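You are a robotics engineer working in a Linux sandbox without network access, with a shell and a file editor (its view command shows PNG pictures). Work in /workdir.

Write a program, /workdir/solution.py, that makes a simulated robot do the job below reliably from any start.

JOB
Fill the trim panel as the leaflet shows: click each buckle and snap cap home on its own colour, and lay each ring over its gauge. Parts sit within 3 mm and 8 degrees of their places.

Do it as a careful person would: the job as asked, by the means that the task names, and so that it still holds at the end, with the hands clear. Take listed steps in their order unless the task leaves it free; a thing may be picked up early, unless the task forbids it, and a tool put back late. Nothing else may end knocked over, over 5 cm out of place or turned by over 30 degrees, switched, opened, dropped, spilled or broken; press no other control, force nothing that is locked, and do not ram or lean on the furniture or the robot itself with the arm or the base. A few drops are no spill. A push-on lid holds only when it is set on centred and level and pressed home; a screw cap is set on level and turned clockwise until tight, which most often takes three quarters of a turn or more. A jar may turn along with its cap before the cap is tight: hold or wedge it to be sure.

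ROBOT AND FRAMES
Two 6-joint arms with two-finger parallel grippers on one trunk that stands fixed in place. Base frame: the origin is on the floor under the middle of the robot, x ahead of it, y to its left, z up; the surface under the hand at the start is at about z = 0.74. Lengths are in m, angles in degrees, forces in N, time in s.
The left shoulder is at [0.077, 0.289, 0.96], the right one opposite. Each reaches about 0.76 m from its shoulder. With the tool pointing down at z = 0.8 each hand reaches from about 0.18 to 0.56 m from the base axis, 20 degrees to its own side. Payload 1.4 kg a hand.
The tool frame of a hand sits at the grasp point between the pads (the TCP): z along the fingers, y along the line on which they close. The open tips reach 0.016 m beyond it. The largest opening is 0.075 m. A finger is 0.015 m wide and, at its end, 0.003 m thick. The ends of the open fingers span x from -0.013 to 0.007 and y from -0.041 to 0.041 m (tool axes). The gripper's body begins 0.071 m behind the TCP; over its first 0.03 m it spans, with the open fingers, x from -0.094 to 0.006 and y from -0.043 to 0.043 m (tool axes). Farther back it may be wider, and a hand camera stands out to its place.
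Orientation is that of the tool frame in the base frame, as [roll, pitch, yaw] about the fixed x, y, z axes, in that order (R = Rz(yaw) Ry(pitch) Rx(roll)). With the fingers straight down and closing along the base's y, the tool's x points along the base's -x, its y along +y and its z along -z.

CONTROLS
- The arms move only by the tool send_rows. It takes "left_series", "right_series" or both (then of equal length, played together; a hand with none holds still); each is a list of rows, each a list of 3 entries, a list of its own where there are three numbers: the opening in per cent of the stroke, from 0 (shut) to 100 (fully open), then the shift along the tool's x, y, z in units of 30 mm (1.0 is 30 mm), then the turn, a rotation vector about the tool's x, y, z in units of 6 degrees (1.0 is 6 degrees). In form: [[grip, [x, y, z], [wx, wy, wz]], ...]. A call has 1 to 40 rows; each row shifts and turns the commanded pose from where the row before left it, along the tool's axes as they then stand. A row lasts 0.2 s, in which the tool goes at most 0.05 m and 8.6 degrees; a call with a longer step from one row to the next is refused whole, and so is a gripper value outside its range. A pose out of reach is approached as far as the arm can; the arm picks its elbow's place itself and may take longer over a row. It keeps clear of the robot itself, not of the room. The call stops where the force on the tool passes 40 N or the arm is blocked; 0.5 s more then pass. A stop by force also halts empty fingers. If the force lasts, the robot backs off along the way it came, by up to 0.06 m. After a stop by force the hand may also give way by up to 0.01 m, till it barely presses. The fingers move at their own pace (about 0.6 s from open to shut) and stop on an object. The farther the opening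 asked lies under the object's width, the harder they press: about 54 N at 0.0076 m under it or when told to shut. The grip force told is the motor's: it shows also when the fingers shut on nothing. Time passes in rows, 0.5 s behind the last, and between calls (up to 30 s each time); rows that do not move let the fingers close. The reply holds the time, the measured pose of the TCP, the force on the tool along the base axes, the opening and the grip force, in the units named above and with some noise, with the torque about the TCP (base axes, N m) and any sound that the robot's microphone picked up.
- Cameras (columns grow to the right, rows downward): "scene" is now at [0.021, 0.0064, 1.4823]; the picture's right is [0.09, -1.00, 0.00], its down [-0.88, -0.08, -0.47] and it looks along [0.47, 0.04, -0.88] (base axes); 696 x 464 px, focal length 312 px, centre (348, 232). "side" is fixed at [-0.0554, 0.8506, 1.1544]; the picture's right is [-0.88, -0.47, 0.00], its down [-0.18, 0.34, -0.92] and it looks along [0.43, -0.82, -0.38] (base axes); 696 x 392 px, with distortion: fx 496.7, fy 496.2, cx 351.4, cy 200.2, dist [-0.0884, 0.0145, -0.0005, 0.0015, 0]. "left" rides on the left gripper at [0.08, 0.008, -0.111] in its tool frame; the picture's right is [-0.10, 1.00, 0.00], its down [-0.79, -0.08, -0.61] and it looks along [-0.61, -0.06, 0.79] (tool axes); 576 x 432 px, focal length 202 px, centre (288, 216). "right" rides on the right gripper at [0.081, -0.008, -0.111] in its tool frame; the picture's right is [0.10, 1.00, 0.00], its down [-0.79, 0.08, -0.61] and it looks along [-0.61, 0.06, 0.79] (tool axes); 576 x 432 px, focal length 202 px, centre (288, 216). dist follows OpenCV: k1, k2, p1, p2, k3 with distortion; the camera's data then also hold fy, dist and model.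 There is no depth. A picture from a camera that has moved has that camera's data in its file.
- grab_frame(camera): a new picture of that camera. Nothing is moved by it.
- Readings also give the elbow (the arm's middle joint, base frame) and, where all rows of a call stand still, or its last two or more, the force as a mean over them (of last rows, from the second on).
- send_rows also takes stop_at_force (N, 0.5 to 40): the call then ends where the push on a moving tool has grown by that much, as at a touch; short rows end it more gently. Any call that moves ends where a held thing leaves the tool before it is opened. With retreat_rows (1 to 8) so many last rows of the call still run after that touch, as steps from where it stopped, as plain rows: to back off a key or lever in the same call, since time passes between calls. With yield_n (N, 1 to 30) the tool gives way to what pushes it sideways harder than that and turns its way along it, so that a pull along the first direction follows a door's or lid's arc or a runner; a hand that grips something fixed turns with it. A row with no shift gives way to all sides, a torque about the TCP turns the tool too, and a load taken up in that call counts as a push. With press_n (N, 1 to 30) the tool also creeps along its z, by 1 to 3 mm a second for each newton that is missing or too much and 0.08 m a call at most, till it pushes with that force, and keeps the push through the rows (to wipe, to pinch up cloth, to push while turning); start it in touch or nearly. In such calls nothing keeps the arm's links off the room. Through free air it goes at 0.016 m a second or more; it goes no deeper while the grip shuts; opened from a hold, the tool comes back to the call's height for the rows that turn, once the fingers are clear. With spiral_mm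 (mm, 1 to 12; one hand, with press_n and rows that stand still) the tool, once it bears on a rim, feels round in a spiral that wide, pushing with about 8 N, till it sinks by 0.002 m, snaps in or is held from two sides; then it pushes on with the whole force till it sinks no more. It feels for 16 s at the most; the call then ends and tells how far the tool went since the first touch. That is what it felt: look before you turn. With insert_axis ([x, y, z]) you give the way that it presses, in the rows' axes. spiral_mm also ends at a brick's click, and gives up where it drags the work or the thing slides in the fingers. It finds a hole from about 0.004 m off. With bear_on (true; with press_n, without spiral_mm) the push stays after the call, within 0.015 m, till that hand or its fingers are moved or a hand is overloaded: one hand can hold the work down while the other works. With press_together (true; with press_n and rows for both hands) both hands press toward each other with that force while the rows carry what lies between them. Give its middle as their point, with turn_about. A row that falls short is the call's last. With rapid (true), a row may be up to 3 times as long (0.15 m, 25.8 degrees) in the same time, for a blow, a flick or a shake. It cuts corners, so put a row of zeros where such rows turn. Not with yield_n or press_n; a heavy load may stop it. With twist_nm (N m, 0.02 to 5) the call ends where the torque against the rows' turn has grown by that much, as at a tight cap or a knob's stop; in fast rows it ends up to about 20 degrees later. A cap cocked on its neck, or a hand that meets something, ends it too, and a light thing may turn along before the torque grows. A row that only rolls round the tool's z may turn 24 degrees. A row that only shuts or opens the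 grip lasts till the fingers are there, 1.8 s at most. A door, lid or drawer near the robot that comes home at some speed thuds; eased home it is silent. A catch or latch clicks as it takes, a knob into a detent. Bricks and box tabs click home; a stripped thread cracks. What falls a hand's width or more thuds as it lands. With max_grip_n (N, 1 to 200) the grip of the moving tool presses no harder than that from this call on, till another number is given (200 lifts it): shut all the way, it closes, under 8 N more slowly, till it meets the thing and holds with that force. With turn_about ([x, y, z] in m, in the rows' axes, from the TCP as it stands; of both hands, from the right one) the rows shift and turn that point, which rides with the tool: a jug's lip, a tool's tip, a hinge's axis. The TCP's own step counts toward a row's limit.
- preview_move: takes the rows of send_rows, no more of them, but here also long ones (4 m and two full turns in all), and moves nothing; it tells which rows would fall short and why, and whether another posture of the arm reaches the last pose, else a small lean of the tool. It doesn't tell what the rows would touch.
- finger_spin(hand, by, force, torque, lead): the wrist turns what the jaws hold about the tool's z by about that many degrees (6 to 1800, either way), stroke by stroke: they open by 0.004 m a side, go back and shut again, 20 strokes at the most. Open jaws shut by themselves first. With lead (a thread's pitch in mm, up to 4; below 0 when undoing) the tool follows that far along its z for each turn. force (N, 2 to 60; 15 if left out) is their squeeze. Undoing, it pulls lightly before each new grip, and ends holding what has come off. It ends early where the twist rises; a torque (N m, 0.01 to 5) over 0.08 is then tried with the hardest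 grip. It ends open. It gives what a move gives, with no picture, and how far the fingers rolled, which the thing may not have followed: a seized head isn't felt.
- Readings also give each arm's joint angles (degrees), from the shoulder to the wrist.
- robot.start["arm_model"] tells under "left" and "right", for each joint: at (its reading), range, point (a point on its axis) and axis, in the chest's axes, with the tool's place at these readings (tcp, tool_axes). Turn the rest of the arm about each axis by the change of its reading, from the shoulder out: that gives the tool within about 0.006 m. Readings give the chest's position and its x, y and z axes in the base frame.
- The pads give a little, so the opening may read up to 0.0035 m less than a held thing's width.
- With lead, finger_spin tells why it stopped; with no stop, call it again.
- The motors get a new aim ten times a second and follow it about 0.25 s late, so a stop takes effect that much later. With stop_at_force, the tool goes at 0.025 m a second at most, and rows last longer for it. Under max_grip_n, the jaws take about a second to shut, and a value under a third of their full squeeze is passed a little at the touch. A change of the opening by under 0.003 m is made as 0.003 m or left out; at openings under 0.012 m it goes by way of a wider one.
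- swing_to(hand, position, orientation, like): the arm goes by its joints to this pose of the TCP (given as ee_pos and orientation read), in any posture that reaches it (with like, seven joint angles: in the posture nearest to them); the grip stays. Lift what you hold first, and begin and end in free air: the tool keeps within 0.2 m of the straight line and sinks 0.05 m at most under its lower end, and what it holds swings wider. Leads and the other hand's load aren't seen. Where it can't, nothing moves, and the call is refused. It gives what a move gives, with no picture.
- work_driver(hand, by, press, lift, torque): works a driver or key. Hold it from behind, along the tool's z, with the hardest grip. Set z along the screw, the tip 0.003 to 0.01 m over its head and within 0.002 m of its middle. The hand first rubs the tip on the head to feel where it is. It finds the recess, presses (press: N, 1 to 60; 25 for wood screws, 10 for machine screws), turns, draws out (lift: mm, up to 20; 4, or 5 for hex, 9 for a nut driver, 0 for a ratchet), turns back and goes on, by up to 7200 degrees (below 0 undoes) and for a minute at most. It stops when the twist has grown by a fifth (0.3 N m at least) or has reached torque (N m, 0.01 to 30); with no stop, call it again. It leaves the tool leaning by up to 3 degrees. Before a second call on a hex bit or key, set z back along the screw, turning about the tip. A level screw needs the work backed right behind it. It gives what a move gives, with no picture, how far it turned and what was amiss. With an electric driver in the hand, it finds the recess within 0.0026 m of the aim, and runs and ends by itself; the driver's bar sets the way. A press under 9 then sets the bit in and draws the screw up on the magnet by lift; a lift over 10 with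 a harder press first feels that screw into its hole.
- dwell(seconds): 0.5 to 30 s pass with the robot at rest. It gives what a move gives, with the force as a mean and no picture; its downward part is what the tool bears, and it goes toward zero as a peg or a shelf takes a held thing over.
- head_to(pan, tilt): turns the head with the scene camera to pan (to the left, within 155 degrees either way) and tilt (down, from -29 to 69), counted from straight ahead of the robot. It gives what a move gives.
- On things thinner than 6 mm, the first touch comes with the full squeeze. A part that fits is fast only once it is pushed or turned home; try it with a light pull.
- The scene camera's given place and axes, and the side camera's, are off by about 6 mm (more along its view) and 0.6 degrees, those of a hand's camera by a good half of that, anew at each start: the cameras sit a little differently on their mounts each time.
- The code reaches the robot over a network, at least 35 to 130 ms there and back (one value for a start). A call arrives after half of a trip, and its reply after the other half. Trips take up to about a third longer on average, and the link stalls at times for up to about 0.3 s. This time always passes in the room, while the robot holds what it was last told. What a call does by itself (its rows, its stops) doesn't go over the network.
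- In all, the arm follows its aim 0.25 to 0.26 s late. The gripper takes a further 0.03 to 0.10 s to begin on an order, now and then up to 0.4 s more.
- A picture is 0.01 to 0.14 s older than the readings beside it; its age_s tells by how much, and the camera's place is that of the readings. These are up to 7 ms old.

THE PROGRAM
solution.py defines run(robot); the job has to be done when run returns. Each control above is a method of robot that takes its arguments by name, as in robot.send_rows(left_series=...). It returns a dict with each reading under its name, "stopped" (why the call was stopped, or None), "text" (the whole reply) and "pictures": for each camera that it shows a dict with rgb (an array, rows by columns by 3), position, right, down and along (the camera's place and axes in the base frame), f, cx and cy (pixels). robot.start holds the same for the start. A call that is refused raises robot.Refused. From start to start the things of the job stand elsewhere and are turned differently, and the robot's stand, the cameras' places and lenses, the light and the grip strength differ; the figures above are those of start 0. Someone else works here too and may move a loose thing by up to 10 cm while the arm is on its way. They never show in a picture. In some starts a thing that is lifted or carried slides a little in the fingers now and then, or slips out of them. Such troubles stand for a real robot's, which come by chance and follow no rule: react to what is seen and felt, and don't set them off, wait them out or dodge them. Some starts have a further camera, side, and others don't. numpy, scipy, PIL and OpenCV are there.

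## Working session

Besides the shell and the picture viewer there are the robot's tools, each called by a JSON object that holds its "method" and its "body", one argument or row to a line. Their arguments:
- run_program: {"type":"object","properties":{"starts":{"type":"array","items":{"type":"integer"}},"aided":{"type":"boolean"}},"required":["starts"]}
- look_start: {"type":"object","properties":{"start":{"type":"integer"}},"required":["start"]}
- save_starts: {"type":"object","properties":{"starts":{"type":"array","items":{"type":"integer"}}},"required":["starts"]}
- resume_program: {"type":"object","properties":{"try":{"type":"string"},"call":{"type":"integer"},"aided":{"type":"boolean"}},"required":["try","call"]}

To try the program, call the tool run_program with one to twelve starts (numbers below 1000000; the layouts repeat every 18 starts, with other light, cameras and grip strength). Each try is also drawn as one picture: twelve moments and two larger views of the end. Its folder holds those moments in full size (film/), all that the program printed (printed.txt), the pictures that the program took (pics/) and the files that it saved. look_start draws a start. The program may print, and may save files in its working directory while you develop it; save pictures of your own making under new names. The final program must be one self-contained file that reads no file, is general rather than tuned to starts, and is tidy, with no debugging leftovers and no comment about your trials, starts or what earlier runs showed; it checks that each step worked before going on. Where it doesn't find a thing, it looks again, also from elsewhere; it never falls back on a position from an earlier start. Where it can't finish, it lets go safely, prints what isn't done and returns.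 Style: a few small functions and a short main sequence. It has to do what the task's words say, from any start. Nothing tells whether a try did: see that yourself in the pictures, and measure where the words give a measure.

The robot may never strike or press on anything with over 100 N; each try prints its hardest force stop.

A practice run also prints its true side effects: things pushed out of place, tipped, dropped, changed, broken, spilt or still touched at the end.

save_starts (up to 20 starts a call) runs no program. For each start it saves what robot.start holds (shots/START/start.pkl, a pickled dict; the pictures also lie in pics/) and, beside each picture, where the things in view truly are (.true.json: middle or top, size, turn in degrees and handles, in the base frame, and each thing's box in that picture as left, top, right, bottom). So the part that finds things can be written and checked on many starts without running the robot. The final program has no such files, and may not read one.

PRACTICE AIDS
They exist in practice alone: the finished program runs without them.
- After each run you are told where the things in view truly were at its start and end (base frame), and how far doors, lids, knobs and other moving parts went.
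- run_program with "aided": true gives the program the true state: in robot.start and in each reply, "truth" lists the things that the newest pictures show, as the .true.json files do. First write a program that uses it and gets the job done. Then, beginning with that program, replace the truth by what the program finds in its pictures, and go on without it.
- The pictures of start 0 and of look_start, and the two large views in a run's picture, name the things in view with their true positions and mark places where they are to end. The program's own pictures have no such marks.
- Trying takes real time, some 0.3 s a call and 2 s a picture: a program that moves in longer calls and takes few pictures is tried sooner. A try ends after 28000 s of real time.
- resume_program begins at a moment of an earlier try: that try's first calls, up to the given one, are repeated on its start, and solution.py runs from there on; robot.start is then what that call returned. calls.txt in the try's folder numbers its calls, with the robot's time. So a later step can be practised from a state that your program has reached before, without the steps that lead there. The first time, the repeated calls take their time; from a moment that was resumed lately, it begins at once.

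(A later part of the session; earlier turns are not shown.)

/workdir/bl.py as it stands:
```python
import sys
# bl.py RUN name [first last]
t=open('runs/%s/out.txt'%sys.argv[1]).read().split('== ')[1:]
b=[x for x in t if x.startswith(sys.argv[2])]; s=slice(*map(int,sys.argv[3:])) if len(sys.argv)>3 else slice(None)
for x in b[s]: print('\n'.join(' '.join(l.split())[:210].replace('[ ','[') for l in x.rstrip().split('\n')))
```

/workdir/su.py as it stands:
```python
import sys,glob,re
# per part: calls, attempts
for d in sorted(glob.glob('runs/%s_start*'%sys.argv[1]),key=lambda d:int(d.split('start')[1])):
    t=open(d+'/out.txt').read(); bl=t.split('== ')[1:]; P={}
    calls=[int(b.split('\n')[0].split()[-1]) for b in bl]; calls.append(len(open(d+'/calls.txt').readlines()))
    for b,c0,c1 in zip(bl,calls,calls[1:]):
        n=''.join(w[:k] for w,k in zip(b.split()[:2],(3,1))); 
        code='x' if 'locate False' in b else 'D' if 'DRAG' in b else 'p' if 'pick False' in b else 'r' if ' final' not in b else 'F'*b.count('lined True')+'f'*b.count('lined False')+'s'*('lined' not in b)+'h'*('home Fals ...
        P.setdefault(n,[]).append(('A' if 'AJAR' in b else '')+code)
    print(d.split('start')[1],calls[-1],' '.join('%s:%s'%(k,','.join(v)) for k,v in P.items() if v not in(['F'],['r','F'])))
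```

{"method": "run_program", "body": {
  "starts": [90,91,92,93,94,95,96,97,98,99,100,101],
  "aided": true
}}

```text
start 90: the program ran to its end; ended at 1471 s after 961 calls; force stops 0; side effects: none; picture: runs/039_start90/film.png
truly, at the start (base frame, m): round ring middle [0.421, -0.311, 0.757], turned -83.0 degrees; d-shaped ring middle [0.328, -0.234, 0.757], turned -83.0 degrees; square ring middle [0.492, -0.214, 0.757], turned -83.0 degrees; triangle ring middle [0.343, -0.321, 0.757], turned -83.0 degrees; oval ring middle [0.41, -0.224, 0.757], turned -83.0 degrees; buckle tongue middle [0.41, 0.45, 0.746], turned -113.0 degrees; buckle tongue middle [0.313, 0.313, 0.746], turned -83.0 degrees; buckle tongue middle [0.557, 0.334, 0.746], turned -100.0 degrees; buckle tongue middle [0.479, 0.321, 0.746], turned -66.0 degrees; buckle tongue middle [0.317, 0.404, 0.746], turned -71.0 degrees; buckle tongue middle [0.39, 0.312, 0.746], turned -82.0 degrees; snap cap middle [0.276, 0.076, 0.745], turned -66.0 degrees; snap cap middle [0.281, -0.132, 0.745], turned 90.0 degrees; snap cap middle [0.425, -0.396, 0.745], turned 27.0 degrees; snap cap middle [0.283, 0.128, 0.745], turned 146.0 degrees; snap cap middle [0.314, 0.016, 0.745], turned 164.0 degrees
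truly, at the end (base frame, m): round ring middle [0.522, 0.21, 0.751], turned -38.0 degrees; d-shaped ring middle [0.522, 0.13, 0.751], turned -89.0 degrees; square ring middle [0.522, 0.049, 0.751], turned -89.0 degrees; triangle ring middle [0.526, -0.03, 0.751], turned -90.0 degrees; oval ring middle [0.523, -0.11, 0.751], turned -90.0 degrees; buckle tongue middle [0.362, 0.215, 0.754], turned -90.0 degrees; buckle tongue middle [0.362, 0.149, 0.754], turned -90.0 degrees; buckle tongue middle [0.362, 0.083, 0.754], turned -90.0 degrees; buckle tongue middle [0.362, 0.017, 0.754], turned -90.0 degrees; buckle tongue middle [0.362, -0.049, 0.754], turned -90.0 degrees; buckle tongue middle [0.362, -0.115, 0.754], turned -90.0 degrees; snap cap middle [0.463, 0.215, 0.756], turned -22.0 degrees; snap cap middle [0.463, 0.149, 0.756], turned 134.0 degrees; snap cap middle [0.463, 0.083, 0.756], turned 87.0 degrees; snap cap middle [0.463, 0.017, 0.756], turned 176.0 degrees; snap cap middle [0.463, -0.049, 0.756], turned 137.0 degrees
All parts are in their places.

start 91: the program ran to its end; ended at 1426 s after 942 calls; force stops 0; side effects: none; picture: runs/039_start91/film.png
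truly, at the start (base frame, m): round ring middle [0.561, -0.463, 0.757], turned -81.0 degrees; d-shaped ring middle [0.465, -0.389, 0.757], turned -81.0 degrees; square ring middle [0.629, -0.363, 0.757], turned -81.0 degrees; triangle ring middle [0.483, -0.475, 0.757], turned -81.0 degrees; oval ring middle [0.547, -0.376, 0.757], turned -81.0 degrees; buckle tongue middle [0.497, 0.284, 0.746], turned -79.0 degrees; buckle tongue middle [0.41, 0.157, 0.746], turned -104.0 degrees; buckle tongue middle [0.689, 0.185, 0.746], turned -113.0 degrees; buckle tongue middle [0.69, 0.27, 0.746], turned -117.0 degrees; buckle tongue middle [0.405, 0.27, 0.746], turned -57.0 degrees; buckle tongue middle [0.492, 0.161, 0.746], turned -70.0 degrees; snap cap middle [0.37, 0.017, 0.745], turned 36.0 degrees; snap cap middle [0.468, 0.414, 0.745], turned 123.0 degrees; snap cap middle [0.381, -0.548, 0.745], turned -143.0 degrees; snap cap middle [0.334, 0.236, 0.745], turned 174.0 degrees; snap cap middle [0.703, -0.005, 0.745], turned -117.0 degrees
truly, at the end (base frame, m): round ring middle [0.623, 0.06, 0.751], turned -6.0 degrees; d-shaped ring middle [0.622, -0.02, 0.751], turned -91.0 degrees; square ring middle [0.622, -0.1, 0.751], turned -90.0 degrees; triangle ring middle [0.62, -0.176, 0.751], turned 30.0 degrees; oval ring middle [0.622, -0.26, 0.751], turned -90.0 degrees; buckle tongue middle [0.462, 0.065, 0.754], turned -90.0 degrees; buckle tongue middle [0.462, -0.001, 0.754], turned -90.0 degrees; buckle tongue middle [0.462, -0.067, 0.754], turned -90.0 degrees; buckle tongue middle [0.462, -0.133, 0.754], turned -90.0 degrees; buckle tongue middle [0.462, -0.199, 0.754], turned -90.0 degrees; buckle tongue middle [0.462, -0.265, 0.754], turned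 -90.0 degrees; snap cap middle [0.563, 0.065, 0.756], turned 50.0 degrees; snap cap middle [0.563, -0.001, 0.756], turned 78.0 degrees; snap cap middle [0.563, -0.067, 0.756], turned -68.0 degrees; snap cap middle [0.563, -0.133, 0.756], turned 129.0 degrees; snap cap middle [0.563, -0.199, 0.756], turned -130.0 degrees
All parts are in their places.

start 92: the program ran to its end; ended at 1550 s after 1014 calls; force stops 0; side effects: none; picture: runs/039_start92/film.png
truly, at the start (base frame, m): round ring middle [0.499, -0.438, 0.757], turned -75.0 degrees; d-shaped ring middle [0.397, -0.375, 0.757], turned -75.0 degrees; square ring middle [0.556, -0.331, 0.757], turned -75.0 degrees; triangle ring middle [0.423, -0.458, 0.757], turned -75.0 degrees; oval ring middle [0.476, -0.353, 0.757], turned -75.0 degrees; buckle tongue middle [0.397, 0.302, 0.746], turned -109.0 degrees; buckle tongue middle [0.291, 0.222, 0.746], turned -104.0 degrees; buckle tongue middle [0.567, 0.214, 0.746], turned -85.0 degrees; buckle tongue middle [0.478, 0.258, 0.746], turned -86.0 degrees; buckle tongue middle [0.298, 0.288, 0.746], turned -67.0 degrees; buckle tongue middle [0.385, 0.238, 0.746], turned -96.0 degrees; snap cap middle [0.27, 0.047, 0.745], turned -133.0 degrees; snap cap middle [0.491, 0.192, 0.745], turned -66.0 degrees; snap cap middle [0.276, -0.075, 0.745], turned 84.0 degrees; snap cap middle [0.275, 0.137, 0.745], turned -128.0 degrees; snap cap middle [0.278, -0.19, 0.745], turned -6.0 degrees
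truly, at the end (base frame, m): round ring middle [0.522, 0.11, 0.751], turned -15.0 degrees; d-shaped ring middle [0.522, 0.03, 0.751], turned -89.0 degrees; square ring middle [0.522, -0.05, 0.751], turned -1.0 degrees; triangle ring middle [0.526, -0.13, 0.751], turned -90.0 degrees; oval ring middle [0.522, -0.21, 0.751], turned -90.0 degrees; buckle tongue middle [0.362, 0.115, 0.754], turned -90.0 degrees; buckle tongue middle [0.362, 0.049, 0.754], turned -90.0 degrees; buckle tongue middle [0.362, -0.017, 0.754], turned -90.0 degrees; buckle tongue middle [0.362, -0.083, 0.754], turned -90.0 degrees; buckle tongue middle [0.362, -0.149, 0.754], turned -90.0 degrees; buckle tongue middle [0.362, -0.215, 0.754], turned -90.0 degrees; snap cap middle [0.463, 0.115, 0.756], turned -103.0 degrees; snap cap middle [0.463, 0.049, 0.756], turned -84.0 degrees; snap cap middle [0.463, -0.017, 0.756], turned 55.0 degrees; snap cap middle [0.463, -0.083, 0.756], turned -173.0 degrees; snap cap middle [0.463, -0.149, 0.756], turned -50.0 degrees
All parts are in their places.

start 93: the program ran to its end; ended at 1275 s after 857 calls; force stops 0; side effects: none; picture: runs/039_start93/film.png
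truly, at the start (base frame, m): round ring middle [0.499, -0.41, 0.757], turned -92.0 degrees; d-shaped ring middle [0.42, -0.319, 0.757], turned -92.0 degrees; square ring middle [0.585, -0.325, 0.757], turned -92.0 degrees; triangle ring middle [0.421, -0.407, 0.757], turned -92.0 degrees; oval ring middle [0.502, -0.322, 0.757], turned -92.0 degrees; buckle tongue middle [0.442, 0.36, 0.746], turned -52.0 degrees; buckle tongue middle [0.375, 0.29, 0.746], turned -92.0 degrees; buckle tongue middle [0.566, 0.269, 0.746], turned -100.0 degrees; buckle tongue middle [0.556, 0.343, 0.746], turned -94.0 degrees; buckle tongue middle [0.343, 0.408, 0.746], turned -95.0 degrees; buckle tongue middle [0.455, 0.272, 0.746], turned -92.0 degrees; snap cap middle [0.357, -0.262, 0.745], turned 11.0 degrees; snap cap middle [0.328, 0.211, 0.745], turned -46.0 degrees; snap cap middle [0.633, -0.218, 0.745], turned -22.0 degrees; snap cap middle [0.325, 0.029, 0.745], turned -31.0 degrees; snap cap middle [0.311, -0.088, 0.745], turned 24.0 degrees
truly, at the end (base frame, m): round ring middle [0.572, 0.159, 0.751], turned -17.0 degrees; d-shaped ring middle [0.572, 0.079, 0.751], turned -91.0 degrees; square ring middle [0.572, 0.0, 0.751], turned -90.0 degrees; triangle ring middle [0.576, -0.08, 0.751], turned -90.0 degrees; oval ring middle [0.572, -0.16, 0.751], turned -90.0 degrees; buckle tongue middle [0.412, 0.165, 0.754], turned -90.0 degrees; buckle tongue middle [0.412, 0.099, 0.754], turned -90.0 degrees; buckle tongue middle [0.412, 0.033, 0.754], turned -90.0 degrees; buckle tongue middle [0.412, -0.033, 0.754], turned -90.0 degrees; buckle tongue middle [0.412, -0.099, 0.754], turned -90.0 degrees; buckle tongue middle [0.412, -0.165, 0.754], turned -90.0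 degrees; snap cap middle [0.513, 0.165, 0.756], turned 86.0 degrees; snap cap middle [0.513, 0.099, 0.756], turned -46.0 degrees; snap cap middle [0.513, 0.033, 0.756], turned -37.0 degrees; snap cap middle [0.513, -0.033, 0.756], turned -47.0 degrees; snap cap middle [0.513, -0.099, 0.756], turned 10.0 degrees
All parts are in their places.

start 94: the program ran to its end; ended at 1382 s after 935 calls; force stops 0; side effects: none; picture: runs/039_start94/film.png
truly, at the start (base frame, m): round ring middle [0.485, -0.324, 0.757], turned -78.0 degrees; d-shaped ring middle [0.386, -0.254, 0.757], turned -78.0 degrees; square ring middle [0.549, -0.221, 0.757], turned -78.0 degrees; triangle ring middle [0.408, -0.34, 0.757], turned -78.0 degrees; oval ring middle [0.467, -0.238, 0.757], turned -78.0 degrees; buckle tongue middle [0.456, 0.417, 0.746], turned -76.0 degrees; buckle tongue middle [0.358, 0.316, 0.746], turned -91.0 degrees; buckle tongue middle [0.608, 0.351, 0.746], turned -103.0 degrees; buckle tongue middle [0.541, 0.453, 0.746], turned -108.0 degrees; buckle tongue middle [0.359, 0.435, 0.746], turned -72.0 degrees; buckle tongue middle [0.522, 0.336, 0.746], turned -93.0 degrees; snap cap middle [0.328, 0.162, 0.745], turned 150.0 degrees; snap cap middle [0.448, 0.306, 0.745], turned 74.0 degrees; snap cap middle [0.307, -0.166, 0.745], turned 148.0 degrees; snap cap middle [0.337, 0.075, 0.745], turned 158.0 degrees; snap cap middle [0.323, 0.263, 0.745], turned -6.0 degrees
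truly, at the end (base frame, m): round ring middle [0.571, 0.21, 0.751], turned -48.0 degrees; d-shaped ring middle [0.572, 0.13, 0.751], turned -90.0 degrees; square ring middle [0.572, 0.05, 0.751], turned 0.0 degrees; triangle ring middle [0.577, -0.03, 0.751], turned -90.0 degrees; oval ring middle [0.572, -0.109, 0.751], turned -91.0 degrees; buckle tongue middle [0.412, 0.215, 0.754], turned -90.0 degrees; buckle tongue middle [0.412, 0.149, 0.754], turned -90.0 degrees; buckle tongue middle [0.412, 0.083, 0.754], turned -90.0 degrees; buckle tongue middle [0.412, 0.017, 0.754], turned -90.0 degrees; buckle tongue middle [0.412, -0.049, 0.754], turned -90.0 degrees; buckle tongue middle [0.412, -0.115, 0.754], turned -90.0 degrees; snap cap middle [0.513, 0.215, 0.756], turned 165.0 degrees; snap cap middle [0.513, 0.149, 0.756], turned 59.0 degrees; snap cap middle [0.513, 0.083, 0.756], turned 179.0 degrees; snap cap middle [0.513, 0.017, 0.756], turned 173.0 degrees; snap cap middle [0.513, -0.049, 0.756], turned -9.0 degrees
All parts are in their places.

start 95: the program ran to its end; ended at 1519 s after 962 calls; force stops 0; side effects: none; picture: runs/039_start95/film.png
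truly, at the start (base frame, m): round ring middle [0.574, -0.466, 0.757], turned -84.0 degrees; d-shaped ring middle [0.483, -0.388, 0.757], turned -84.0 degrees; square ring middle [0.647, -0.37, 0.757], turned -84.0 degrees; triangle ring middle [0.496, -0.475, 0.757], turned -84.0 degrees; oval ring middle [0.565, -0.379, 0.757], turned -84.0 degrees; buckle tongue middle [0.488, 0.306, 0.746], turned -83.0 degrees; buckle tongue middle [0.395, 0.234, 0.746], turned -94.0 degrees; buckle tongue middle [0.598, 0.221, 0.746], turned -117.0 degrees; buckle tongue middle [0.562, 0.347, 0.746], turned -83.0 degrees; buckle tongue middle [0.407, 0.366, 0.746], turned -97.0 degrees; buckle tongue middle [0.504, 0.227, 0.746], turned -94.0 degrees; snap cap middle [0.396, -0.176, 0.745], turned -96.0 degrees; snap cap middle [0.422, 0.292, 0.745], turned -53.0 degrees; snap cap middle [0.705, -0.267, 0.745], turned -97.0 degrees; snap cap middle [0.366, 0.111, 0.745], turned 88.0 degrees; snap cap middle [0.365, 0.148, 0.745], turned 178.0 degrees
truly, at the end (base frame, m): round ring middle [0.622, 0.11, 0.751], turned 7.0 degrees; d-shaped ring middle [0.623, 0.029, 0.751], turned -89.0 degrees; square ring middle [0.622, -0.05, 0.751], turned -88.0 degrees; triangle ring middle [0.626, -0.131, 0.751], turned -90.0 degrees; oval ring middle [0.622, -0.21, 0.751], turned -90.0 degrees; buckle tongue middle [0.462, 0.115, 0.754], turned -90.0 degrees; buckle tongue middle [0.462, 0.049, 0.754], turned -90.0 degrees; buckle tongue middle [0.462, -0.017, 0.754], turned -90.0 degrees; buckle tongue middle [0.462, -0.083, 0.754], turned -90.0 degrees; buckle tongue middle [0.462, -0.149, 0.754], turned -90.0 degrees; buckle tongue middle [0.462, -0.215, 0.754], turned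 -90.0 degrees; snap cap middle [0.563, 0.115, 0.756], turned -51.0 degrees; snap cap middle [0.563, 0.049, 0.756], turned -88.0 degrees; snap cap middle [0.563, -0.017, 0.756], turned -69.0 degrees; snap cap middle [0.563, -0.083, 0.756], turned 58.0 degrees; snap cap middle [0.563, -0.149, 0.756], turned 133.0 degrees
All parts are in their places.

start 96: the program ran to its end; ended at 1919 s after 1238 calls; force stops 0; side effects: none; picture: runs/039_start96/film.png
truly, at the start (base frame, m): round ring middle [0.536, -0.417, 0.757], turned -101.0 degrees; d-shaped ring middle [0.471, -0.315, 0.757], turned -101.0 degrees; square ring middle [0.633, -0.346, 0.757], turned -101.0 degrees; triangle ring middle [0.458, -0.402, 0.757], turned -101.0 degrees; oval ring middle [0.552, -0.33, 0.757], turned -101.0 degrees; buckle tongue middle [0.548, 0.309, 0.746], turned -87.0 degrees; buckle tongue middle [0.429, 0.223, 0.746], turned -90.0 degrees; buckle tongue middle [0.677, 0.219, 0.746], turned -62.0 degrees; buckle tongue middle [0.676, 0.352, 0.746], turned -120.0 degrees; buckle tongue middle [0.465, 0.282, 0.746], turned -93.0 degrees; buckle tongue middle [0.547, 0.25, 0.746], turned -87.0 degrees; snap cap middle [0.457, -0.149, 0.745], turned 93.0 degrees; snap cap middle [0.404, -0.182, 0.745], turned -70.0 degrees; snap cap middle [0.444, -0.066, 0.745], turned 127.0 degrees; snap cap middle [0.432, 0.088, 0.745], turned 56.0 degrees; snap cap middle [0.439, 0.039, 0.745], turned -40.0 degrees
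truly, at the end (base frame, m): round ring middle [0.673, 0.11, 0.751], turned -25.0 degrees; d-shaped ring middle [0.664, 0.023, 0.755], turned -110.0 degrees; square ring middle [0.672, -0.05, 0.751], turned -90.0 degrees; triangle ring middle [0.676, -0.131, 0.751], turned -90.0 degrees; oval ring middle [0.671, -0.21, 0.751], turned -90.0 degrees; buckle tongue middle [0.512, 0.115, 0.754], turned -90.0 degrees; buckle tongue middle [0.512, 0.049, 0.754], turned -90.0 degrees; buckle tongue middle [0.512, -0.017, 0.754], turned -90.0 degrees; buckle tongue middle [0.512, -0.083, 0.754], turned -90.0 degrees; buckle tongue middle [0.512, -0.149, 0.754], turned -90.0 degrees; buckle tongue middle [0.512, -0.215, 0.754], turned -90.0 degrees; snap cap middle [0.613, 0.115, 0.756], turned 115.0 degrees; snap cap middle [0.613, 0.049, 0.756], turned -41.0 degrees; snap cap middle [0.613, -0.017, 0.756], turned 127.0 degrees; snap cap middle [0.613, -0.083, 0.756], turned 26.0 degrees; snap cap middle [0.613, -0.149, 0.756], turned -70.0 degrees
Not done: D ring

start 97: the program ran to its end; ended at 1403 s after 939 calls; force stops 0; side effects: none; picture: runs/039_start97/film.png
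truly, at the start (base frame, m): round ring middle [0.44, -0.349, 0.757], turned -79.0 degrees; d-shaped ring middle [0.343, -0.278, 0.757], turned -79.0 degrees; square ring middle [0.506, -0.247, 0.757], turned -79.0 degrees; triangle ring middle [0.363, -0.364, 0.757], turned -79.0 degrees; oval ring middle [0.424, -0.263, 0.757], turned -79.0 degrees; buckle tongue middle [0.441, 0.422, 0.746], turned -87.0 degrees; buckle tongue middle [0.377, 0.337, 0.746], turned -95.0 degrees; buckle tongue middle [0.562, 0.351, 0.746], turned -72.0 degrees; buckle tongue middle [0.517, 0.45, 0.746], turned -87.0 degrees; buckle tongue middle [0.336, 0.443, 0.746], turned -65.0 degrees; buckle tongue middle [0.48, 0.319, 0.746], turned -93.0 degrees; snap cap middle [0.309, -0.105, 0.745], turned -171.0 degrees; snap cap middle [0.346, 0.234, 0.745], turned 10.0 degrees; snap cap middle [0.31, 0.065, 0.745], turned 75.0 degrees; snap cap middle [0.343, 0.175, 0.745], turned -124.0 degrees; snap cap middle [0.647, 0.04, 0.745], turned -40.0 degrees
truly, at the end (base frame, m): round ring middle [0.573, 0.21, 0.751], turned -19.0 degrees; d-shaped ring middle [0.572, 0.13, 0.751], turned -90.0 degrees; square ring middle [0.572, 0.05, 0.751], turned 0.0 degrees; triangle ring middle [0.577, -0.03, 0.751], turned -90.0 degrees; oval ring middle [0.572, -0.111, 0.751], turned -90.0 degrees; buckle tongue middle [0.412, 0.215, 0.754], turned -90.0 degrees; buckle tongue middle [0.412, 0.149, 0.754], turned -90.0 degrees; buckle tongue middle [0.412, 0.083, 0.754], turned -90.0 degrees; buckle tongue middle [0.412, 0.017, 0.754], turned -90.0 degrees; buckle tongue middle [0.412, -0.049, 0.754], turned -90.0 degrees; buckle tongue middle [0.412, -0.115, 0.754], turned -90.0 degrees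; snap cap middle [0.513, 0.215, 0.756], turned -125.0 degrees; snap cap middle [0.513, 0.149, 0.756], turned 9.0 degrees; snap cap middle [0.513, 0.083, 0.756], turned 90.0 degrees; snap cap middle [0.513, 0.017, 0.756], turned -125.0 degrees; snap cap middle [0.513, -0.049, 0.756], turned -72.0 degrees
All parts are in their places.

start 98: the program ran to its end; ended at 1643 s after 1063 calls; force stops 0; side effects: none; picture: runs/039_start98/film.png
truly, at the start (base frame, m): round ring middle [0.598, -0.441, 0.757], turned -103.0 degrees; d-shaped ring middle [0.538, -0.336, 0.757], turned -103.0 degrees; square ring middle [0.699, -0.375, 0.757], turned -103.0 degrees; triangle ring middle [0.522, -0.423, 0.757], turned -103.0 degrees; oval ring middle [0.619, -0.356, 0.757], turned -103.0 degrees; buckle tongue middle [0.548, 0.334, 0.746], turned -75.0 degrees; buckle tongue middle [0.435, 0.211, 0.746], turned -92.0 degrees; buckle tongue middle [0.747, 0.212, 0.746], turned -110.0 degrees; buckle tongue middle [0.655, 0.278, 0.746], turned -83.0 degrees; buckle tongue middle [0.447, 0.352, 0.746], turned -70.0 degrees; buckle tongue middle [0.565, 0.244, 0.746], turned -92.0 degrees; snap cap middle [0.409, -0.093, 0.745], turned -91.0 degrees; snap cap middle [0.423, -0.146, 0.745], turned -140.0 degrees; snap cap middle [0.423, -0.226, 0.745], turned -70.0 degrees; snap cap middle [0.445, 0.102, 0.745], turned 164.0 degrees; snap cap middle [0.404, 0.106, 0.745], turned 89.0 degrees
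truly, at the end (base frame, m): round ring middle [0.598, -0.441, 0.757], turned -103.0 degrees; d-shaped ring middle [0.672, 0.03, 0.751], turned -91.0 degrees; square ring middle [0.672, -0.05, 0.751], turned -90.0 degrees; triangle ring middle [0.676, -0.131, 0.751], turned -90.0 degrees; oval ring middle [0.672, -0.21, 0.751], turned -90.0 degrees; buckle tongue middle [0.512, 0.115, 0.754], turned -90.0 degrees; buckle tongue middle [0.512, 0.049, 0.754], turned -90.0 degrees; buckle tongue middle [0.512, -0.017, 0.754], turned -90.0 degrees; buckle tongue middle [0.512, -0.083, 0.754], turned -90.0 degrees; buckle tongue middle [0.512, -0.149, 0.754], turned -90.0 degrees; buckle tongue middle [0.512, -0.215, 0.754], turned -90.0 degrees; snap cap middle [0.613, 0.115, 0.756], turned -61.0 degrees; snap cap middle [0.613, 0.049, 0.756], turned -125.0 degrees; snap cap middle [0.613, -0.017, 0.756], turned -54.0 degrees; snap cap middle [0.613, -0.083, 0.756], turned 133.0 degrees; snap cap middle [0.613, -0.149, 0.756], turned 58.0 degrees
Not done: round ring

start 99: the program ran to its end; ended at 2319 s after 1459 calls; force stops 1, the hardest at 40 N; side effects: none; picture: runs/039_start99/film.png
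truly, at the start (base frame, m): round ring middle [0.529, -0.491, 0.757], turned -110.0 degrees; d-shaped ring middle [0.48, -0.38, 0.757], turned -110.0 degrees; square ring middle [0.636, -0.436, 0.757], turned -110.0 degrees; triangle ring middle [0.455, -0.465, 0.757], turned -110.0 degrees; oval ring middle [0.558, -0.408, 0.757], turned -110.0 degrees; buckle tongue middle [0.559, 0.247, 0.746], turned -68.0 degrees; buckle tongue middle [0.467, 0.203, 0.746], turned -105.0 degrees; buckle tongue middle [0.619, 0.178, 0.746], turned -112.0 degrees; buckle tongue middle [0.712, 0.183, 0.746], turned -93.0 degrees; buckle tongue middle [0.449, 0.287, 0.746], turned -88.0 degrees; buckle tongue middle [0.547, 0.185, 0.746], turned -93.0 degrees; snap cap middle [0.438, 0.018, 0.745], turned 46.0 degrees; snap cap middle [0.587, 0.392, 0.745], turned -171.0 degrees; snap cap middle [0.437, -0.191, 0.745], turned 89.0 degrees; snap cap middle [0.426, -0.05, 0.745], turned 67.0 degrees; snap cap middle [0.418, 0.118, 0.745], turned 81.0 degrees
truly, at the end (base frame, m): round ring middle [0.672, 0.06, 0.751], turned -34.0 degrees; d-shaped ring middle [0.672, -0.02, 0.751], turned -89.0 degrees; square ring middle [0.672, -0.1, 0.751], turned -90.0 degrees; triangle ring middle [0.677, -0.18, 0.751], turned -90.0 degrees; oval ring middle [0.672, -0.261, 0.751], turned -90.0 degrees; buckle tongue middle [0.512, 0.065, 0.754], turned -90.0 degrees; buckle tongue middle [0.512, -0.001, 0.754], turned -90.0 degrees; buckle tongue middle [0.512, -0.067, 0.754], turned -90.0 degrees; buckle tongue middle [0.422, -0.114, 0.746], turned -120.0 degrees; buckle tongue middle [0.512, -0.199, 0.754], turned -90.0 degrees; buckle tongue middle [0.512, -0.265, 0.754],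 turned -90.0 degrees; snap cap middle [0.613, 0.065, 0.756], turned 46.0 degrees; snap cap middle [0.613, -0.001, 0.756], turned 142.0 degrees; snap cap middle [0.613, -0.067, 0.756], turned 89.0 degrees; snap cap middle [0.613, -0.133, 0.756], turned 51.0 degrees; snap cap middle [0.613, -0.199, 0.756], turned 48.0 degrees
Not done: green buckle, white cap

start 100: the program ran to its end; ended at 1259 s after 868 calls; force stops 0; side effects: none; picture: runs/039_start100/film.png
truly, at the start (base frame, m): round ring middle [0.453, -0.375, 0.757], turned -90.0 degrees; d-shaped ring middle [0.37, -0.287, 0.757], turned -90.0 degrees; square ring middle [0.536, -0.287, 0.757], turned -90.0 degrees; triangle ring middle [0.375, -0.375, 0.757], turned -90.0 degrees; oval ring middle [0.453, -0.287, 0.757], turned -90.0 degrees; buckle tongue middle [0.458, 0.36, 0.746], turned -100.0 degrees; buckle tongue middle [0.334, 0.281, 0.746], turned -87.0 degrees; buckle tongue middle [0.545, 0.306, 0.746], turned -76.0 degrees; buckle tongue middle [0.631, 0.376, 0.746], turned -60.0 degrees; buckle tongue middle [0.336, 0.401, 0.746], turned -76.0 degrees; buckle tongue middle [0.45, 0.293, 0.746], turned -81.0 degrees; snap cap middle [0.34, 0.201, 0.745], turned 171.0 degrees; snap cap middle [0.458, 0.236, 0.745], turned -105.0 degrees; snap cap middle [0.422, -0.441, 0.745], turned 37.0 degrees; snap cap middle [0.403, 0.408, 0.745], turned -90.0 degrees; snap cap middle [0.333, -0.142, 0.745], turned 9.0 degrees
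truly, at the end (base frame, m): round ring middle [0.571, 0.16, 0.751], turned -15.0 degrees; d-shaped ring middle [0.572, 0.08, 0.751], turned -91.0 degrees; square ring middle [0.573, 0.0, 0.751], turned -90.0 degrees; triangle ring middle [0.577, -0.08, 0.751], turned -91.0 degrees; oval ring middle [0.572, -0.16, 0.751], turned -90.0 degrees; buckle tongue middle [0.412, 0.165, 0.754], turned -90.0 degrees; buckle tongue middle [0.412, 0.099, 0.754], turned -90.0 degrees; buckle tongue middle [0.412, 0.033, 0.754], turned -90.0 degrees; buckle tongue middle [0.412, -0.033, 0.754], turned -90.0 degrees; buckle tongue middle [0.412, -0.099, 0.754], turned -90.0 degrees; buckle tongue middle [0.412, -0.165, 0.754], turned -90.0 degrees; snap cap middle [0.513, 0.165, 0.756], turned 171.0 degrees; snap cap middle [0.513, 0.099, 0.756], turned -134.0 degrees; snap cap middle [0.513, 0.033, 0.756], turned 85.0 degrees; snap cap middle [0.513, -0.033, 0.756], turned -135.0 degrees; snap cap middle [0.513, -0.099, 0.756], turned 9.0 degrees
All parts are in their places.

start 101: the program ran to its end; ended at 1848 s after 1276 calls; force stops 0; side effects: none; picture: runs/039_start101/film.png
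truly, at the start (base frame, m): round ring middle [0.45, -0.449, 0.757], turned -105.0 degrees; d-shaped ring middle [0.393, -0.343, 0.757], turned -105.0 degrees; square ring middle [0.553, -0.385, 0.757], turned -105.0 degrees; triangle ring middle [0.374, -0.429, 0.757], turned -105.0 degrees; oval ring middle [0.473, -0.364, 0.757], turned -105.0 degrees; buckle tongue middle [0.438, 0.309, 0.746], turned -96.0 degrees; buckle tongue middle [0.373, 0.25, 0.746], turned -88.0 degrees; buckle tongue middle [0.612, 0.231, 0.746], turned -78.0 degrees; buckle tongue middle [0.63, 0.331, 0.746], turned -103.0 degrees; buckle tongue middle [0.337, 0.31, 0.746], turned -94.0 degrees; buckle tongue middle [0.526, 0.249, 0.746], turned -87.0 degrees; snap cap middle [0.34, -0.184, 0.745], turned -161.0 degrees; snap cap middle [0.361, 0.187, 0.745], turned -2.0 degrees; snap cap middle [0.326, -0.237, 0.745], turned 95.0 degrees; snap cap middle [0.329, 0.023, 0.745], turned 90.0 degrees; snap cap middle [0.299, 0.083, 0.745], turned -28.0 degrees
truly, at the end (base frame, m): round ring middle [0.572, 0.11, 0.751], turned -14.0 degrees; d-shaped ring middle [0.573, 0.03, 0.751], turned -89.0 degrees; square ring middle [0.573, -0.051, 0.751], turned -90.0 degrees; triangle ring middle [0.576, -0.13, 0.751], turned -90.0 degrees; oval ring middle [0.573, -0.21, 0.751], turned -90.0 degrees; buckle tongue middle [0.412, 0.115, 0.754], turned -90.0 degrees; buckle tongue middle [0.412, 0.049, 0.754], turned -90.0 degrees; buckle tongue middle [0.412, -0.017, 0.754], turned -90.0 degrees; buckle tongue middle [0.412, -0.083, 0.754], turned -90.0 degrees; buckle tongue middle [0.412, -0.149, 0.754], turned -90.0 degrees; buckle tongue middle [0.412, -0.215, 0.754], turned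 -90.0 degrees; snap cap middle [0.513, 0.115, 0.756], turned -117.0 degrees; snap cap middle [0.513, 0.049, 0.756], turned -17.0 degrees; snap cap middle [0.513, -0.017, 0.756], turned 81.0 degrees; snap cap middle [0.513, -0.083, 0.756], turned 75.0 degrees; snap cap middle [0.513, -0.149, 0.756], turned -73.0 degrees
All parts are in their places.
```

```bash
cd /workdir; cp -r src old/src_v4; python su.py 039; python bl.py 039_start96 "D ring" | cut -c1-190
```

```text
90 961 blub:F!!! redb:F!! whib:r,F! greb:FF! blab:F! yelb:F! bluc:p,p,F
91 942 blub:F! redb:F!! greb:F! blab:r,F!!!! yelb:F!!!!! bluc:D,D,p,r,F ovar:FF
92 1014 blub:F!! redb:FFFF!!!!!!!!!!!!!!!!!!v,F! whib:r,F! greb:F! blab:r,p,F yelb:r,p,F!!! ovar:FF
93 857 blub:F!! redb:p,F!! whib:F!! greb:F! blab:F! yelb:F!
94 935 blub:F!!! redb:F!! whib:F!!!! greb:F!
95 962 blub:F!! redb:p,F! whib:F!! greb:F!! blab:r,F!! yelb:r,F!!! Dr:r,FF
96 1238 blub:F!!! redb:p,F!! whib:F! greb:FF! blab:r,FF!!!!! yelb:r,F!!!!! yelc:F! grec:F! Dr:r,Ff!v,x,x,x,x,x,x,x,x,x,x,x,x,x,x
97 939 blub:F!!! redb:F! whib:F!! greb:F! blab:F!! yelb:F!! whic:p,F
98 1063 blub:F! redb:F!! whib:r,F!! blab:r,FF!! yelb:r,FFF!!!!!!!!!!!!! grec:F! rour:x,x,x,x,x,x,x,x,x,x,x,x,x,x,x,x
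99 1459 blub:p,F!!! redb:F! whib:F!!!!! greb:p,p,p,p,p,p,p,p,p,p,p,p,p,p,p,r blab:r,F!! yelb:r,F!!! yelc:F! grec:F! whic:D,D,D,D,D,D,D,D,p,D,D,p,p,D,D,p
100 868 blub:F!!! redb:F! whib:F! greb:F! blab:F! yelb:F!
101 1276 blub:F! redb:F! whib:F!! greb:p,F! blab:F! yelb:r,FFFF!!!!!!!!!!!!!!!!!!!!v,F!!! yelc:FFFFv,F blac:FFFFv,F bluc:FFF
D ring call 884
locate True [-123. -264.8 6.5 -10.7] 129:89/90,75,68,76,92 49/49/31 70/53/41
plan right cost 28 tilt 4 [-173. -160. -8. -30.]
pick True w 46.6/46.3 [0.5 0. 0.3 0. 0. 0. ] 130:100/90 131:81/90 132:75/90 133:77/98
put [-157. -150.1 52.9 150. ]
D ring call 913
locate True [-171.2 -155.7 -8. -29. ] 134:29/94,76,73,51,96 57/57/31 72/62/33
plan left cost 22 tilt 46 final
pick True w 45.9/46.7 [-1.5 0.3 -4.3 0. 0.1 -0. ] 135:71/77 136:29/73 137:27/88
lined True w 45.8 slip [1.4 0.3 1.3 0.8 0.3 -0.5] q2 26 aim [-0. -0.4 -0. 0.2 0.6 0.1] 138:90/75 139:78/77 140:86/74 141:87/81 142:90/88 T[675, 27, 776] y-89.0 t2
lower [2.8 -2.5 -1.4 0. -0. 0.2] tip 0.2
STOPPED 993 stopped in row 3 (left hand): the held thing left the tool; the commanded pose is now the measured one
lined False w 0.0 slip [1.1 0.3 -0.6 0.2 2.4 0.1] q2 26 aim [0. 0.1 -0. -0.1 2.6 0.3] 143:89/77 144:84/80 145:86/74 146:81/77 147:84/58 T[664, 23, 755] y-110.0 t11
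put [73.9 76.3 46.3 169.2]
D ring call 1006
locate False [-40. -280. 6.5 0. ] 148:96/63,63,56,64 36/36/19 38/33/26
D ring call 1014
locate False [-28. -290. -8. -20.] 149:97/67,61,57,55 31/19/18 32/26/26
D ring call 1022
locate False [70. 72. 0. -30.] 150:92/77,14,19,65 18/17/17 26/20/18
D ring call 1030
locate False [-132. 156. 6.5 170. ] 151:26/ 17/16/16
D ring call 1172
locate False [-132. 156. 6.5 170. ] 68/53/28 19/17/16
D ring call 1174
locate False [-120. -162. 6.5 90. ] 178:49/ 20/18/17
D ring call 1182
locate False [196. -74. 6.5 -80. ] 179:96/61,47,50,42 18/18/16 20/17/16
D ring call 1190
locate False [212. -78. -8. -80.] 180:94/61,47,59,39 17/16/15 17/17/17
D ring call 1198
locate False [70. 72. 0. -30.] 181:93/84,14,64,18 19/16/16 26/20/19
D ring call 1206
locate False [70. 72. 0. -30.] 26/20/19 16/16/16
D ring call 1208
locate False [70. 72. 0. -30.] 182:94/77,15,65,18 18/18/17 28/20/20
D ring call 1216
locate False [-132. 158. 6.5 170. ] 183:27/ 17/17/17
D ring call 1224
locate False [210. -78. -8. -100.] 184:96/52,57,42,40 17/17/16 17/17/15
D ring call 1232
locate False [194. -74. 6.5 -90. ] 185:98/56,61,43,43 16/16/16 18/17/17
Not done: D ring
```

```bash
cd /workdir; python bl.py 039_start98 "round ring" 0 4 | cut -c1-190;  python bl.py 039_start99 "green buckle" 0 4 | cut -c1-190; python bl.py 039_start99 "green buckle" 15 | cut -c1-190; python bl.py 039_start99 "white cap" | cut -c1-150 | grep -v "^white"
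```

```text
round ring call 709
locate False [4. -392. 6.5 0. ] 119:67/74,36,31,34 50/49/29 43/23/22
round ring call 717
locate False [16. -402. -8. 0.] 120:54/46,24,45,41 49/30/29 23/22/21
round ring call 725
locate False [244. -214. 6.5 0. ] 121:94/67,69,68,59 29/25/25 23/23/22
round ring call 733
locate False [74. 80. 0. 0.] 122:95/43,17,62,32 26/25/24 28/27/20
green buckle call 189
locate True [117.4 283.2 -8. -3.6] 33:95/80,50,78 64/55/36 58/50
plan left cost 15 tilt 48 [-173. -20. -8. -30.]
pick False w 50.7/35.6 34:35/66 35:44/42 36:41/40
green buckle call 205
locate True [117.4 282.9 -8. -3.4] 37:96/77,45,76 63/56/35 59/49
plan left cost 15 tilt 48 [-173. -20. -8. -30.]
pick False w 50.7/35.6 38:39/71 39:40/32
green buckle call 219
locate True [117.3 283. -8. -3.1] 40:96/83,43,81 59/54/36 60/49
plan left cost 15 tilt 48 [-173. -20. -8. -30.]
pick False w 50.7/35.6 41:36/65 42:43/40
green buckle call 233
locate True [117.4 282.5 -8. -4.9] 43:97/79,42,71 58/55/36 59/49
plan left cost 15 tilt 48 [-173. -20. -8. -30.]
pick False w 50.7/35.6 44:39/66 45:41/40
green buckle call 189
locate True [117.4 283.2 -8. -3.6] 33:95/80,50,78 64/55/36 58/50
plan left cost 15 tilt 48 [-173. -20. -8. -30.]
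pick False w 50.7/35.6 34:35/66 35:44/42 36:41/40
green buckle call 205
locate True [117.4 282.9 -8. -3.4] 37:96/77,45,76 63/56/35 59/49
plan left cost 15 tilt 48 [-173. -20. -8. -30.]
pick False w 50.7/35.6 38:39/71 39:40/32
green buckle call 219
locate True [117.3 283. -8. -3.1] 40:96/83,43,81 59/54/36 60/49
plan left cost 15 tilt 48 [-173. -20. -8. -30.]
pick False w 50.7/35.6 41:36/65 42:43/40
green buckle call 233
locate True [117.4 282.5 -8. -4.9] 43:97/79,42,71 58/55/36 59/49
plan left cost 15 tilt 48 [-173. -20. -8. -30.]
pick False w 50.7/35.6 44:39/66 45:41/40
green buckle call 247
locate True [117.3 282.4 -8. -5.4] 46:98/77,44,69 59/53/35 60/48
plan left cost 15 tilt 48 [-173. -20. -8. -30.]
pick False w 50.7/35.6 47:41/73 48:41/39
green buckle call 261
locate True [117. 283.2 -8. -2.7] 49:96/79,48,79 57/53/35 54/48
plan left cost 15 tilt 48 [-173. -20. -8. -30.]
pick False w 50.7/35.6 50:36/69 51:43/35
green buckle call 413
locate True [117.6 283. -8. -3.6] 74:97/82,47,80 60/51/36 59/49
plan left cost 15 tilt 48 [-173. -20. -8. -30.]
pick False w 50.7/35.6 75:36/69 76:43/38
green buckle call 427
locate True [117.2 283.1 -8. -2.5] 77:96/79,51,79 59/52/36 58/48
plan left cost 15 tilt 48 [-173. -20. -8. -30.]
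pick False w 50.7/35.6 78:37/58 79:39/46 80:41/40
green buckle call 446
locate True [117.4 283.1 -8. -2.8] 81:96/79,47,78 58/54/36 58/50
plan left cost 15 tilt 48 [-173. -20. -8. -30.]
pick False w 50.7/35.6 82:37/68 83:40/35
green buckle call 460
locate True [117.4 282.9 -8. -3.5] 84:98/82,52,80 57/52/36 59/50
plan left cost 15 tilt 48 [-173. -20. -8. -30.]
pick False w 50.7/35.6 85:37/72 86:39/34
green buckle call 474
locate True [117.5 282.2 -8. -5.2] 87:98/76,51,75 59/51/36 58/48
plan left cost 15 tilt 48 [-173. -20. -8. -30.]
pick False w 50.7/35.6 88:41/67 89:46/40
green buckle call 488
locate True [117.3 282.8 -8. -4.4] 90:95/79,48,77 61/52/35 58/49
plan left cost 15 tilt 48 [-173. -20. -8. -30.]
pick False w 50.7/35.6 91:40/64 92:40/34
green buckle call 502
locate True [117.2 283.1 -8. -3.1] 93:97/83,47,82 64/57/35 59/51
plan left cost 15 tilt 48 [-173. -20. -8. -30.]
pick False w 50.7/35.6 94:37/65 95:41/41 96:41/38
green buckle call 519
locate True [117.3 282.9 -8. -2.9] 97:96/80,47,79 66/58/35 61/50
plan left cost 15 tilt 48 [-173. -20. -8. -30.]
pick False w 50.7/35.6 98:36/68 99:41/42 100:41/40
green buckle call 535
locate True [117.7 282.9 -8. -3.3] 101:95/85,48,84 63/58/35 61/52
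plan left cost 15 tilt 48 [-173. -20. -8. -30.]
pick False w 50.7/35.6 102:39/57 103:41/39
locate True [160.3 -68. -8. -0. ] 147:94/100,46,39,100 82/34/33 76/25/20
plan right cost 1261 tilt 50 DRAG
dragged from [160.6 -67.7 -8. -0. ] 148:18/100 149:14/100 150:11/100 151:12/100
locate True [148.3 -74.2 -8. 0. ] 152:96/96,39,46,50,96 80/35/34 81/23/23
plan right cost 899 tilt 50 DRAG
dragged from [147. -75. -8. -0.] 153:31/100 154:29/100 155:27/95 156:28/100
locate True [132.4 -78.7 -8. 0. ] 157:94/64,67,53,45,60 80/35/35 78/47/32
plan right cost 161 tilt 50 DRAG
dragged from [131.4 -79.4 -8. -0. ] 158:46/89 159:36/92 160:38/96
locate True [129.2 -80.2 -8. 0. ] 161:96/64,57,45,39,64 79/39/37 72/50/32
plan right cost 147 tilt 50 DRAG
dragged from [127.9 -80.8 -8. 0. ] 162:47/82 163:28/57 164:37/63 165:35/61
locate True [129.1 -85.7 -8. 0. ] 166:96/50,50,46,42,50 80/38/34 74/51/36
plan right cost 143 tilt 50 DRAG
dragged from [127.7 -86.5 -8. 0. ] 167:47/82 168:29/52
locate True [128.9 -85.9 -8. 0. ] 169:95/50,50,50,42,50 81/39/33 74/51/31
plan right cost 142 tilt 50 DRAG
dragged from [127.8 -86.4 -8. 0. ] 170:46/78 171:39/78 172:37/75
locate True [129. -87.1 -8. 0. ] 173:96/50,50,40,35,50 76/35/33 75/50/29
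plan right cost 141 tilt 50 DRAG
dragged from [127.8 -87.5 -8. 0. ] 174:48/82 175:29/50
locate True [129.2 -87.1 -8. 0. ] 176:97/50,46,34,46,50 75/36/32 75/50/28
plan right cost 141 tilt 50 DRAG
dragged from [127.9 -87.4 -8. 0. ] 177:43/82 178:31/58 179:32/68
locate True [128.8 -88.4 -8. 0. ] 180:96/50,50,37,42,50 77/42/36 75/50/29
plan right cost 74 tilt 48 [-161. -200. -8. 0.]
pick False w 35.0/19.5 181:45/53
locate True [128.9 -88.4 -8. -0. ] 182:96/50,50,46,45,50 76/42/37 72/49/29
plan right cost 141 tilt 50 DRAG
dragged from [127.8 -88.7 -8. -0. ] 183:46/78 184:28/64 185:46/75
locate True [129.1 -89.9 -8. -0. ] 186:96/50,50,45,42,50 78/36/34 72/50/30
plan right cost 140 tilt 50 DRAG
dragged from [127.9 -90.5 -8. 0. ] 187:48/82 188:38/71
locate True [128.7 -91.4 -8. -0. ] 189:95/50,50,39,45,50 78/36/35 74/51/30
plan right cost 70 tilt 48 [-161. -200. -8. 0.]
pick False w 34.7/19.5 190:56/53
locate True [128.5 -91.3 -8. -0. ] 191:97/50,50,45,43,50 78/34/34 74/52/31
plan right cost 70 tilt 48 [-161. -200. -8. 0.]
pick False w 34.7/19.5 192:77/53
locate True [129.2 -91.4 -8. 0. ] 193:97/50,50,47,46,50 77/35/33 71/48/30
plan right cost 142 tilt 50 DRAG
dragged from [127.9 -91.8 -8. -0. ] 194:48/78 195:30/63 196:36/75
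locate True [129.1 -92.5 -8. -0. ] 197:95/50,50,39,50,50 79/40/37 76/53/30
plan right cost 141 tilt 50 DRAG
dragged from [127.9 -93. -8. -0. ] 198:47/82 199:28/56 200:29/56 201:31/56
locate True [128.9 -94.1 -8. -0. ] 202:96/50,50,38,50,50 77/37/37 75/52/33
plan right cost 74 tilt 48 [-161. -200. -8. 0.]
pick False w 35.0/19.5 203:55/53
```

```bash
cd /workdir; cat runs/039_start*/out.txt | grep STOPPED | sed -E 's/.*hand\): //' | cut -c1-60 | sort | uniq -c; python bl.py 039_start92 "red buckle" 0 1 | cut -c1-170 | sed -E 's/stopped in row ([0-9]+).*/r\1/' | tr '\n' '|' | sed 's/|lined/\nlined/g; s/STOPPED/S/g'; echo; python bl.py 039_start101 "yellow cap" 0 2 | cut -c1-170
```

```text
     41 the arm was blocked (hand on something outside); the command
    141 the arm was blocked; the commanded pose is now the measured 
      1 the force on the tool passed its limit at 40 N (the readings
      1 the held thing left the tool; the commanded pose is now the 
red buckle call 63|locate True [-153.2 272.2 -8. -13.8] 14:92/91,45,91 74/58/32 79/59|plan left cost 1 tilt 8 final|pick True w 35.1/35.6 [1.1 0. 0.9 0. -0.3 0. ] 15:88/90 16:90/90
lined True w 35.1 slip [0.3 -0.1 -0.9 0. -0.5 -0.3] q2 80 aim [0.3 0.7 0. 0.4 -0.5 -0.5] 17:89/100 18:94/95 19:95/95 T[336, 46, 765] y-90.0 t93|lower [-31.7 0.2 0.1 0.5 -2.6 -0.6] tip 3.5|slide [-4.6 2.5 -1.1 0.6 -1.5 0.1] tip 2.7|S 93 r6|S 94 r7|S 95 r8|S 96 r9|S 97 r9|press False 6 [-1. 1.6 -0.5 0. -1.8 -0.2] tip 3.1|slide [-5.1 -0.6 0.4 -1.3 -4.6 1. ] tip 3.1|slide [-30.2 3.7 -0.7 0.7 -0.6 0. ] tip 3.4
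lined True w 35.1 slip [0.2 -0.1 -1.2 0. 1.2 -0.3] q2 81 aim [-0.4 -0.4 -0. -0.1 1.2 -0.1] 20:88/96 21:94/96 T[335, 45, 764] y-90.0 t90|lower [-32.6 -0.2 -0.5 -0. -0.8 -0.2] tip 3.2|lower [-31.6 -0. -0.3 0.1 -1. -0.2] tip 3.3|slide [-4.5 2.9 -0.9 0.4 -1.9 0. ] tip 2.4|S 119 r5|S 120 r8|S 121 r9|S 122 r9|press False 6 [1.1 2.6 0.4 0. -2.6 0.3] tip 3.4|slide [-24.1 2.3 -0.5 0. -1.5 0. ] tip 2.9|slide [-33.7 -2.2 0.7 -0.5 0.2 -0. ] tip 4.8
lined True w 35.1 slip [0.1 -0.1 -1.2 -0.1 1.2 -0.2] q2 81 aim [0.5 0.2 0. -0.2 1.2 0.2] 22:87/96 23:93/98 T[335, 46, 762] y-90.0 t89|lower [-31.1 0.9 -0.4 -0.1 -0.8 0.2] tip 3.3|lower [-30.8 0.2 0.1 -0.2 -0.9 0.2] tip 3.8|slide [-2.7 2.5 -0.8 0.6 -1.9 0.1] tip 2.5|S 141 r5|S 142 r8|S 143 r9|S 144 r9|press False 6 [1.8 2.5 -0.1 0.2 -2.6 0. ] tip 3.0|slide [-23.3 1.4 -0. 0. -1.6 0.2] tip 3.4|slide [-32.8 3. -0. 0.4 0.2 0.1] tip 4.0
lined True w 35.1 slip [0.1 -0.1 -1.3 -0.2 2.3 -0.4] q2 81 aim [-0.3 0.2 -0. -0.3 2.4 -0.3] 24:86/96 25:94/93 26:93/90 T[335, 46, 764] y-90.0 t89|lower [-31.5 -0.3 0.9 -0.3 0.2 -0.3] tip 4.6|lower [-30.7 -0. 1.1 -0.1 -0.1 -0.4] tip 4.8|slide [-4.6 3. -1.1 0.8 -1.8 0.3] tip 1.9|S 163 r7|S 164 r7|S 165 r8|S 166 r9|S 167 r9|press False 6 [2.7 2.8 -0.1 0.2 -2.8 0. ] tip 2.7|slide [-23.8 0.7 -0.4 -0.1 -1.3 0.3] tip 2.9|slide [-36.7 -2.4 -0.4 -0.2 0.8 0.1] tip 3.6|put [-135.9 255.8 52.8 135.2]|
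yellow cap call 473
locate True [-153.3 -133.6 -8. -0. ] 69:72/92,60,92 82/36/22 80/34
plan left cost 2 tilt 28 final
pick True w 18.7/19.5 [0.5 0. 1.7 0. -0.1 0. ] 70:89/100 71:75/100 72:79/100
lined True w 18.7 slip [0.1 0. 0.1 0.1 -0.3 0. ] q2 75 aim [-0.3 0.3 -0. -0. -0.1 -0.1] 73:90/47 74:90/94 75:90/64 T[513, 115, 767] y-116.0 t0
lower [-0.1 0.7 -0.6 -0. -0. -0.1] tip 4.7
press False 5 [-0.3 0.2 -3.5 0.1 -0. -0.2] tip 1.8
lined True w 18.7 slip [0.2 0. 0.1 0.1 -0.3 -0. ] q2 75 aim [0.1 -0.1 0. 0. -0.3 0.1] 76:91/58 77:91/82 T[513, 114, 767] y-116.0 t1
lower [0.4 -0.4 0.2 0. -0.3 0.1] tip 5.5
press False 5 [0. 0.7 -3.4 0.1 -0.5 0.2] tip 1.9
lined True w 18.7 slip [0.3 -0.1 -0.1 0. 0.3 -0. ] q2 75 aim [0.2 -0.1 0. -0.1 0.4 -0. ] 78:91/58 79:90/76 80:89/70 T[515, 114, 771] y-116.0 t1
lower [0.7 -0.5 -0.2 -0.1 0.4 -0.1] tip 5.3
press False 5 [-0.6 0.1 -3.8 0. 0.5 -0.1] tip 1.6
lined True w 18.7 slip [0.2 -0.1 -0. 0.1 0.1 0. ] q2 75 aim [-0.1 0.3 -0. 0.1 0.1 0. ] 81:91/58 82:89/94 83:90/88 T[514, 114, 769] y-116.0 t1
lower [0.3 0.4 -0.1 0.1 0.1 0. ] tip 5.3
press False 5 [-0.4 -0.2 -3.7 0.1 0.3 -0.1] tip 1.7
put [-139.3 151.7 54.2 150.6]
yellow cap call 571
locate True [-156.4 161.5 -8. 0. ] 84:57/100,100 81/35/20 78
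plan left cost 0 tilt 16 final
pick True w 18.7/19.5 [0.5 0. 1.4 0. -0.3 0. ] 85:93/96 86:76/100 87:72/100
lined True w 18.7 slip [0.2 -0. 0.1 0. 0. 0. ] q2 53 aim [0.1 -0.1 0. 0.3 0. -0.2] 88:95/100 89:92/75 90:91/75 91:91/81 92:92/81 T[515, 114, 768] y-116.0 t1
lower [-0.7 -0.1 0. 0.3 0.3 -0.2] tip 5.6
press True 3 [-0.1 0.4 -0.4 0.3 0.1 -0.2] tip 5.1
```

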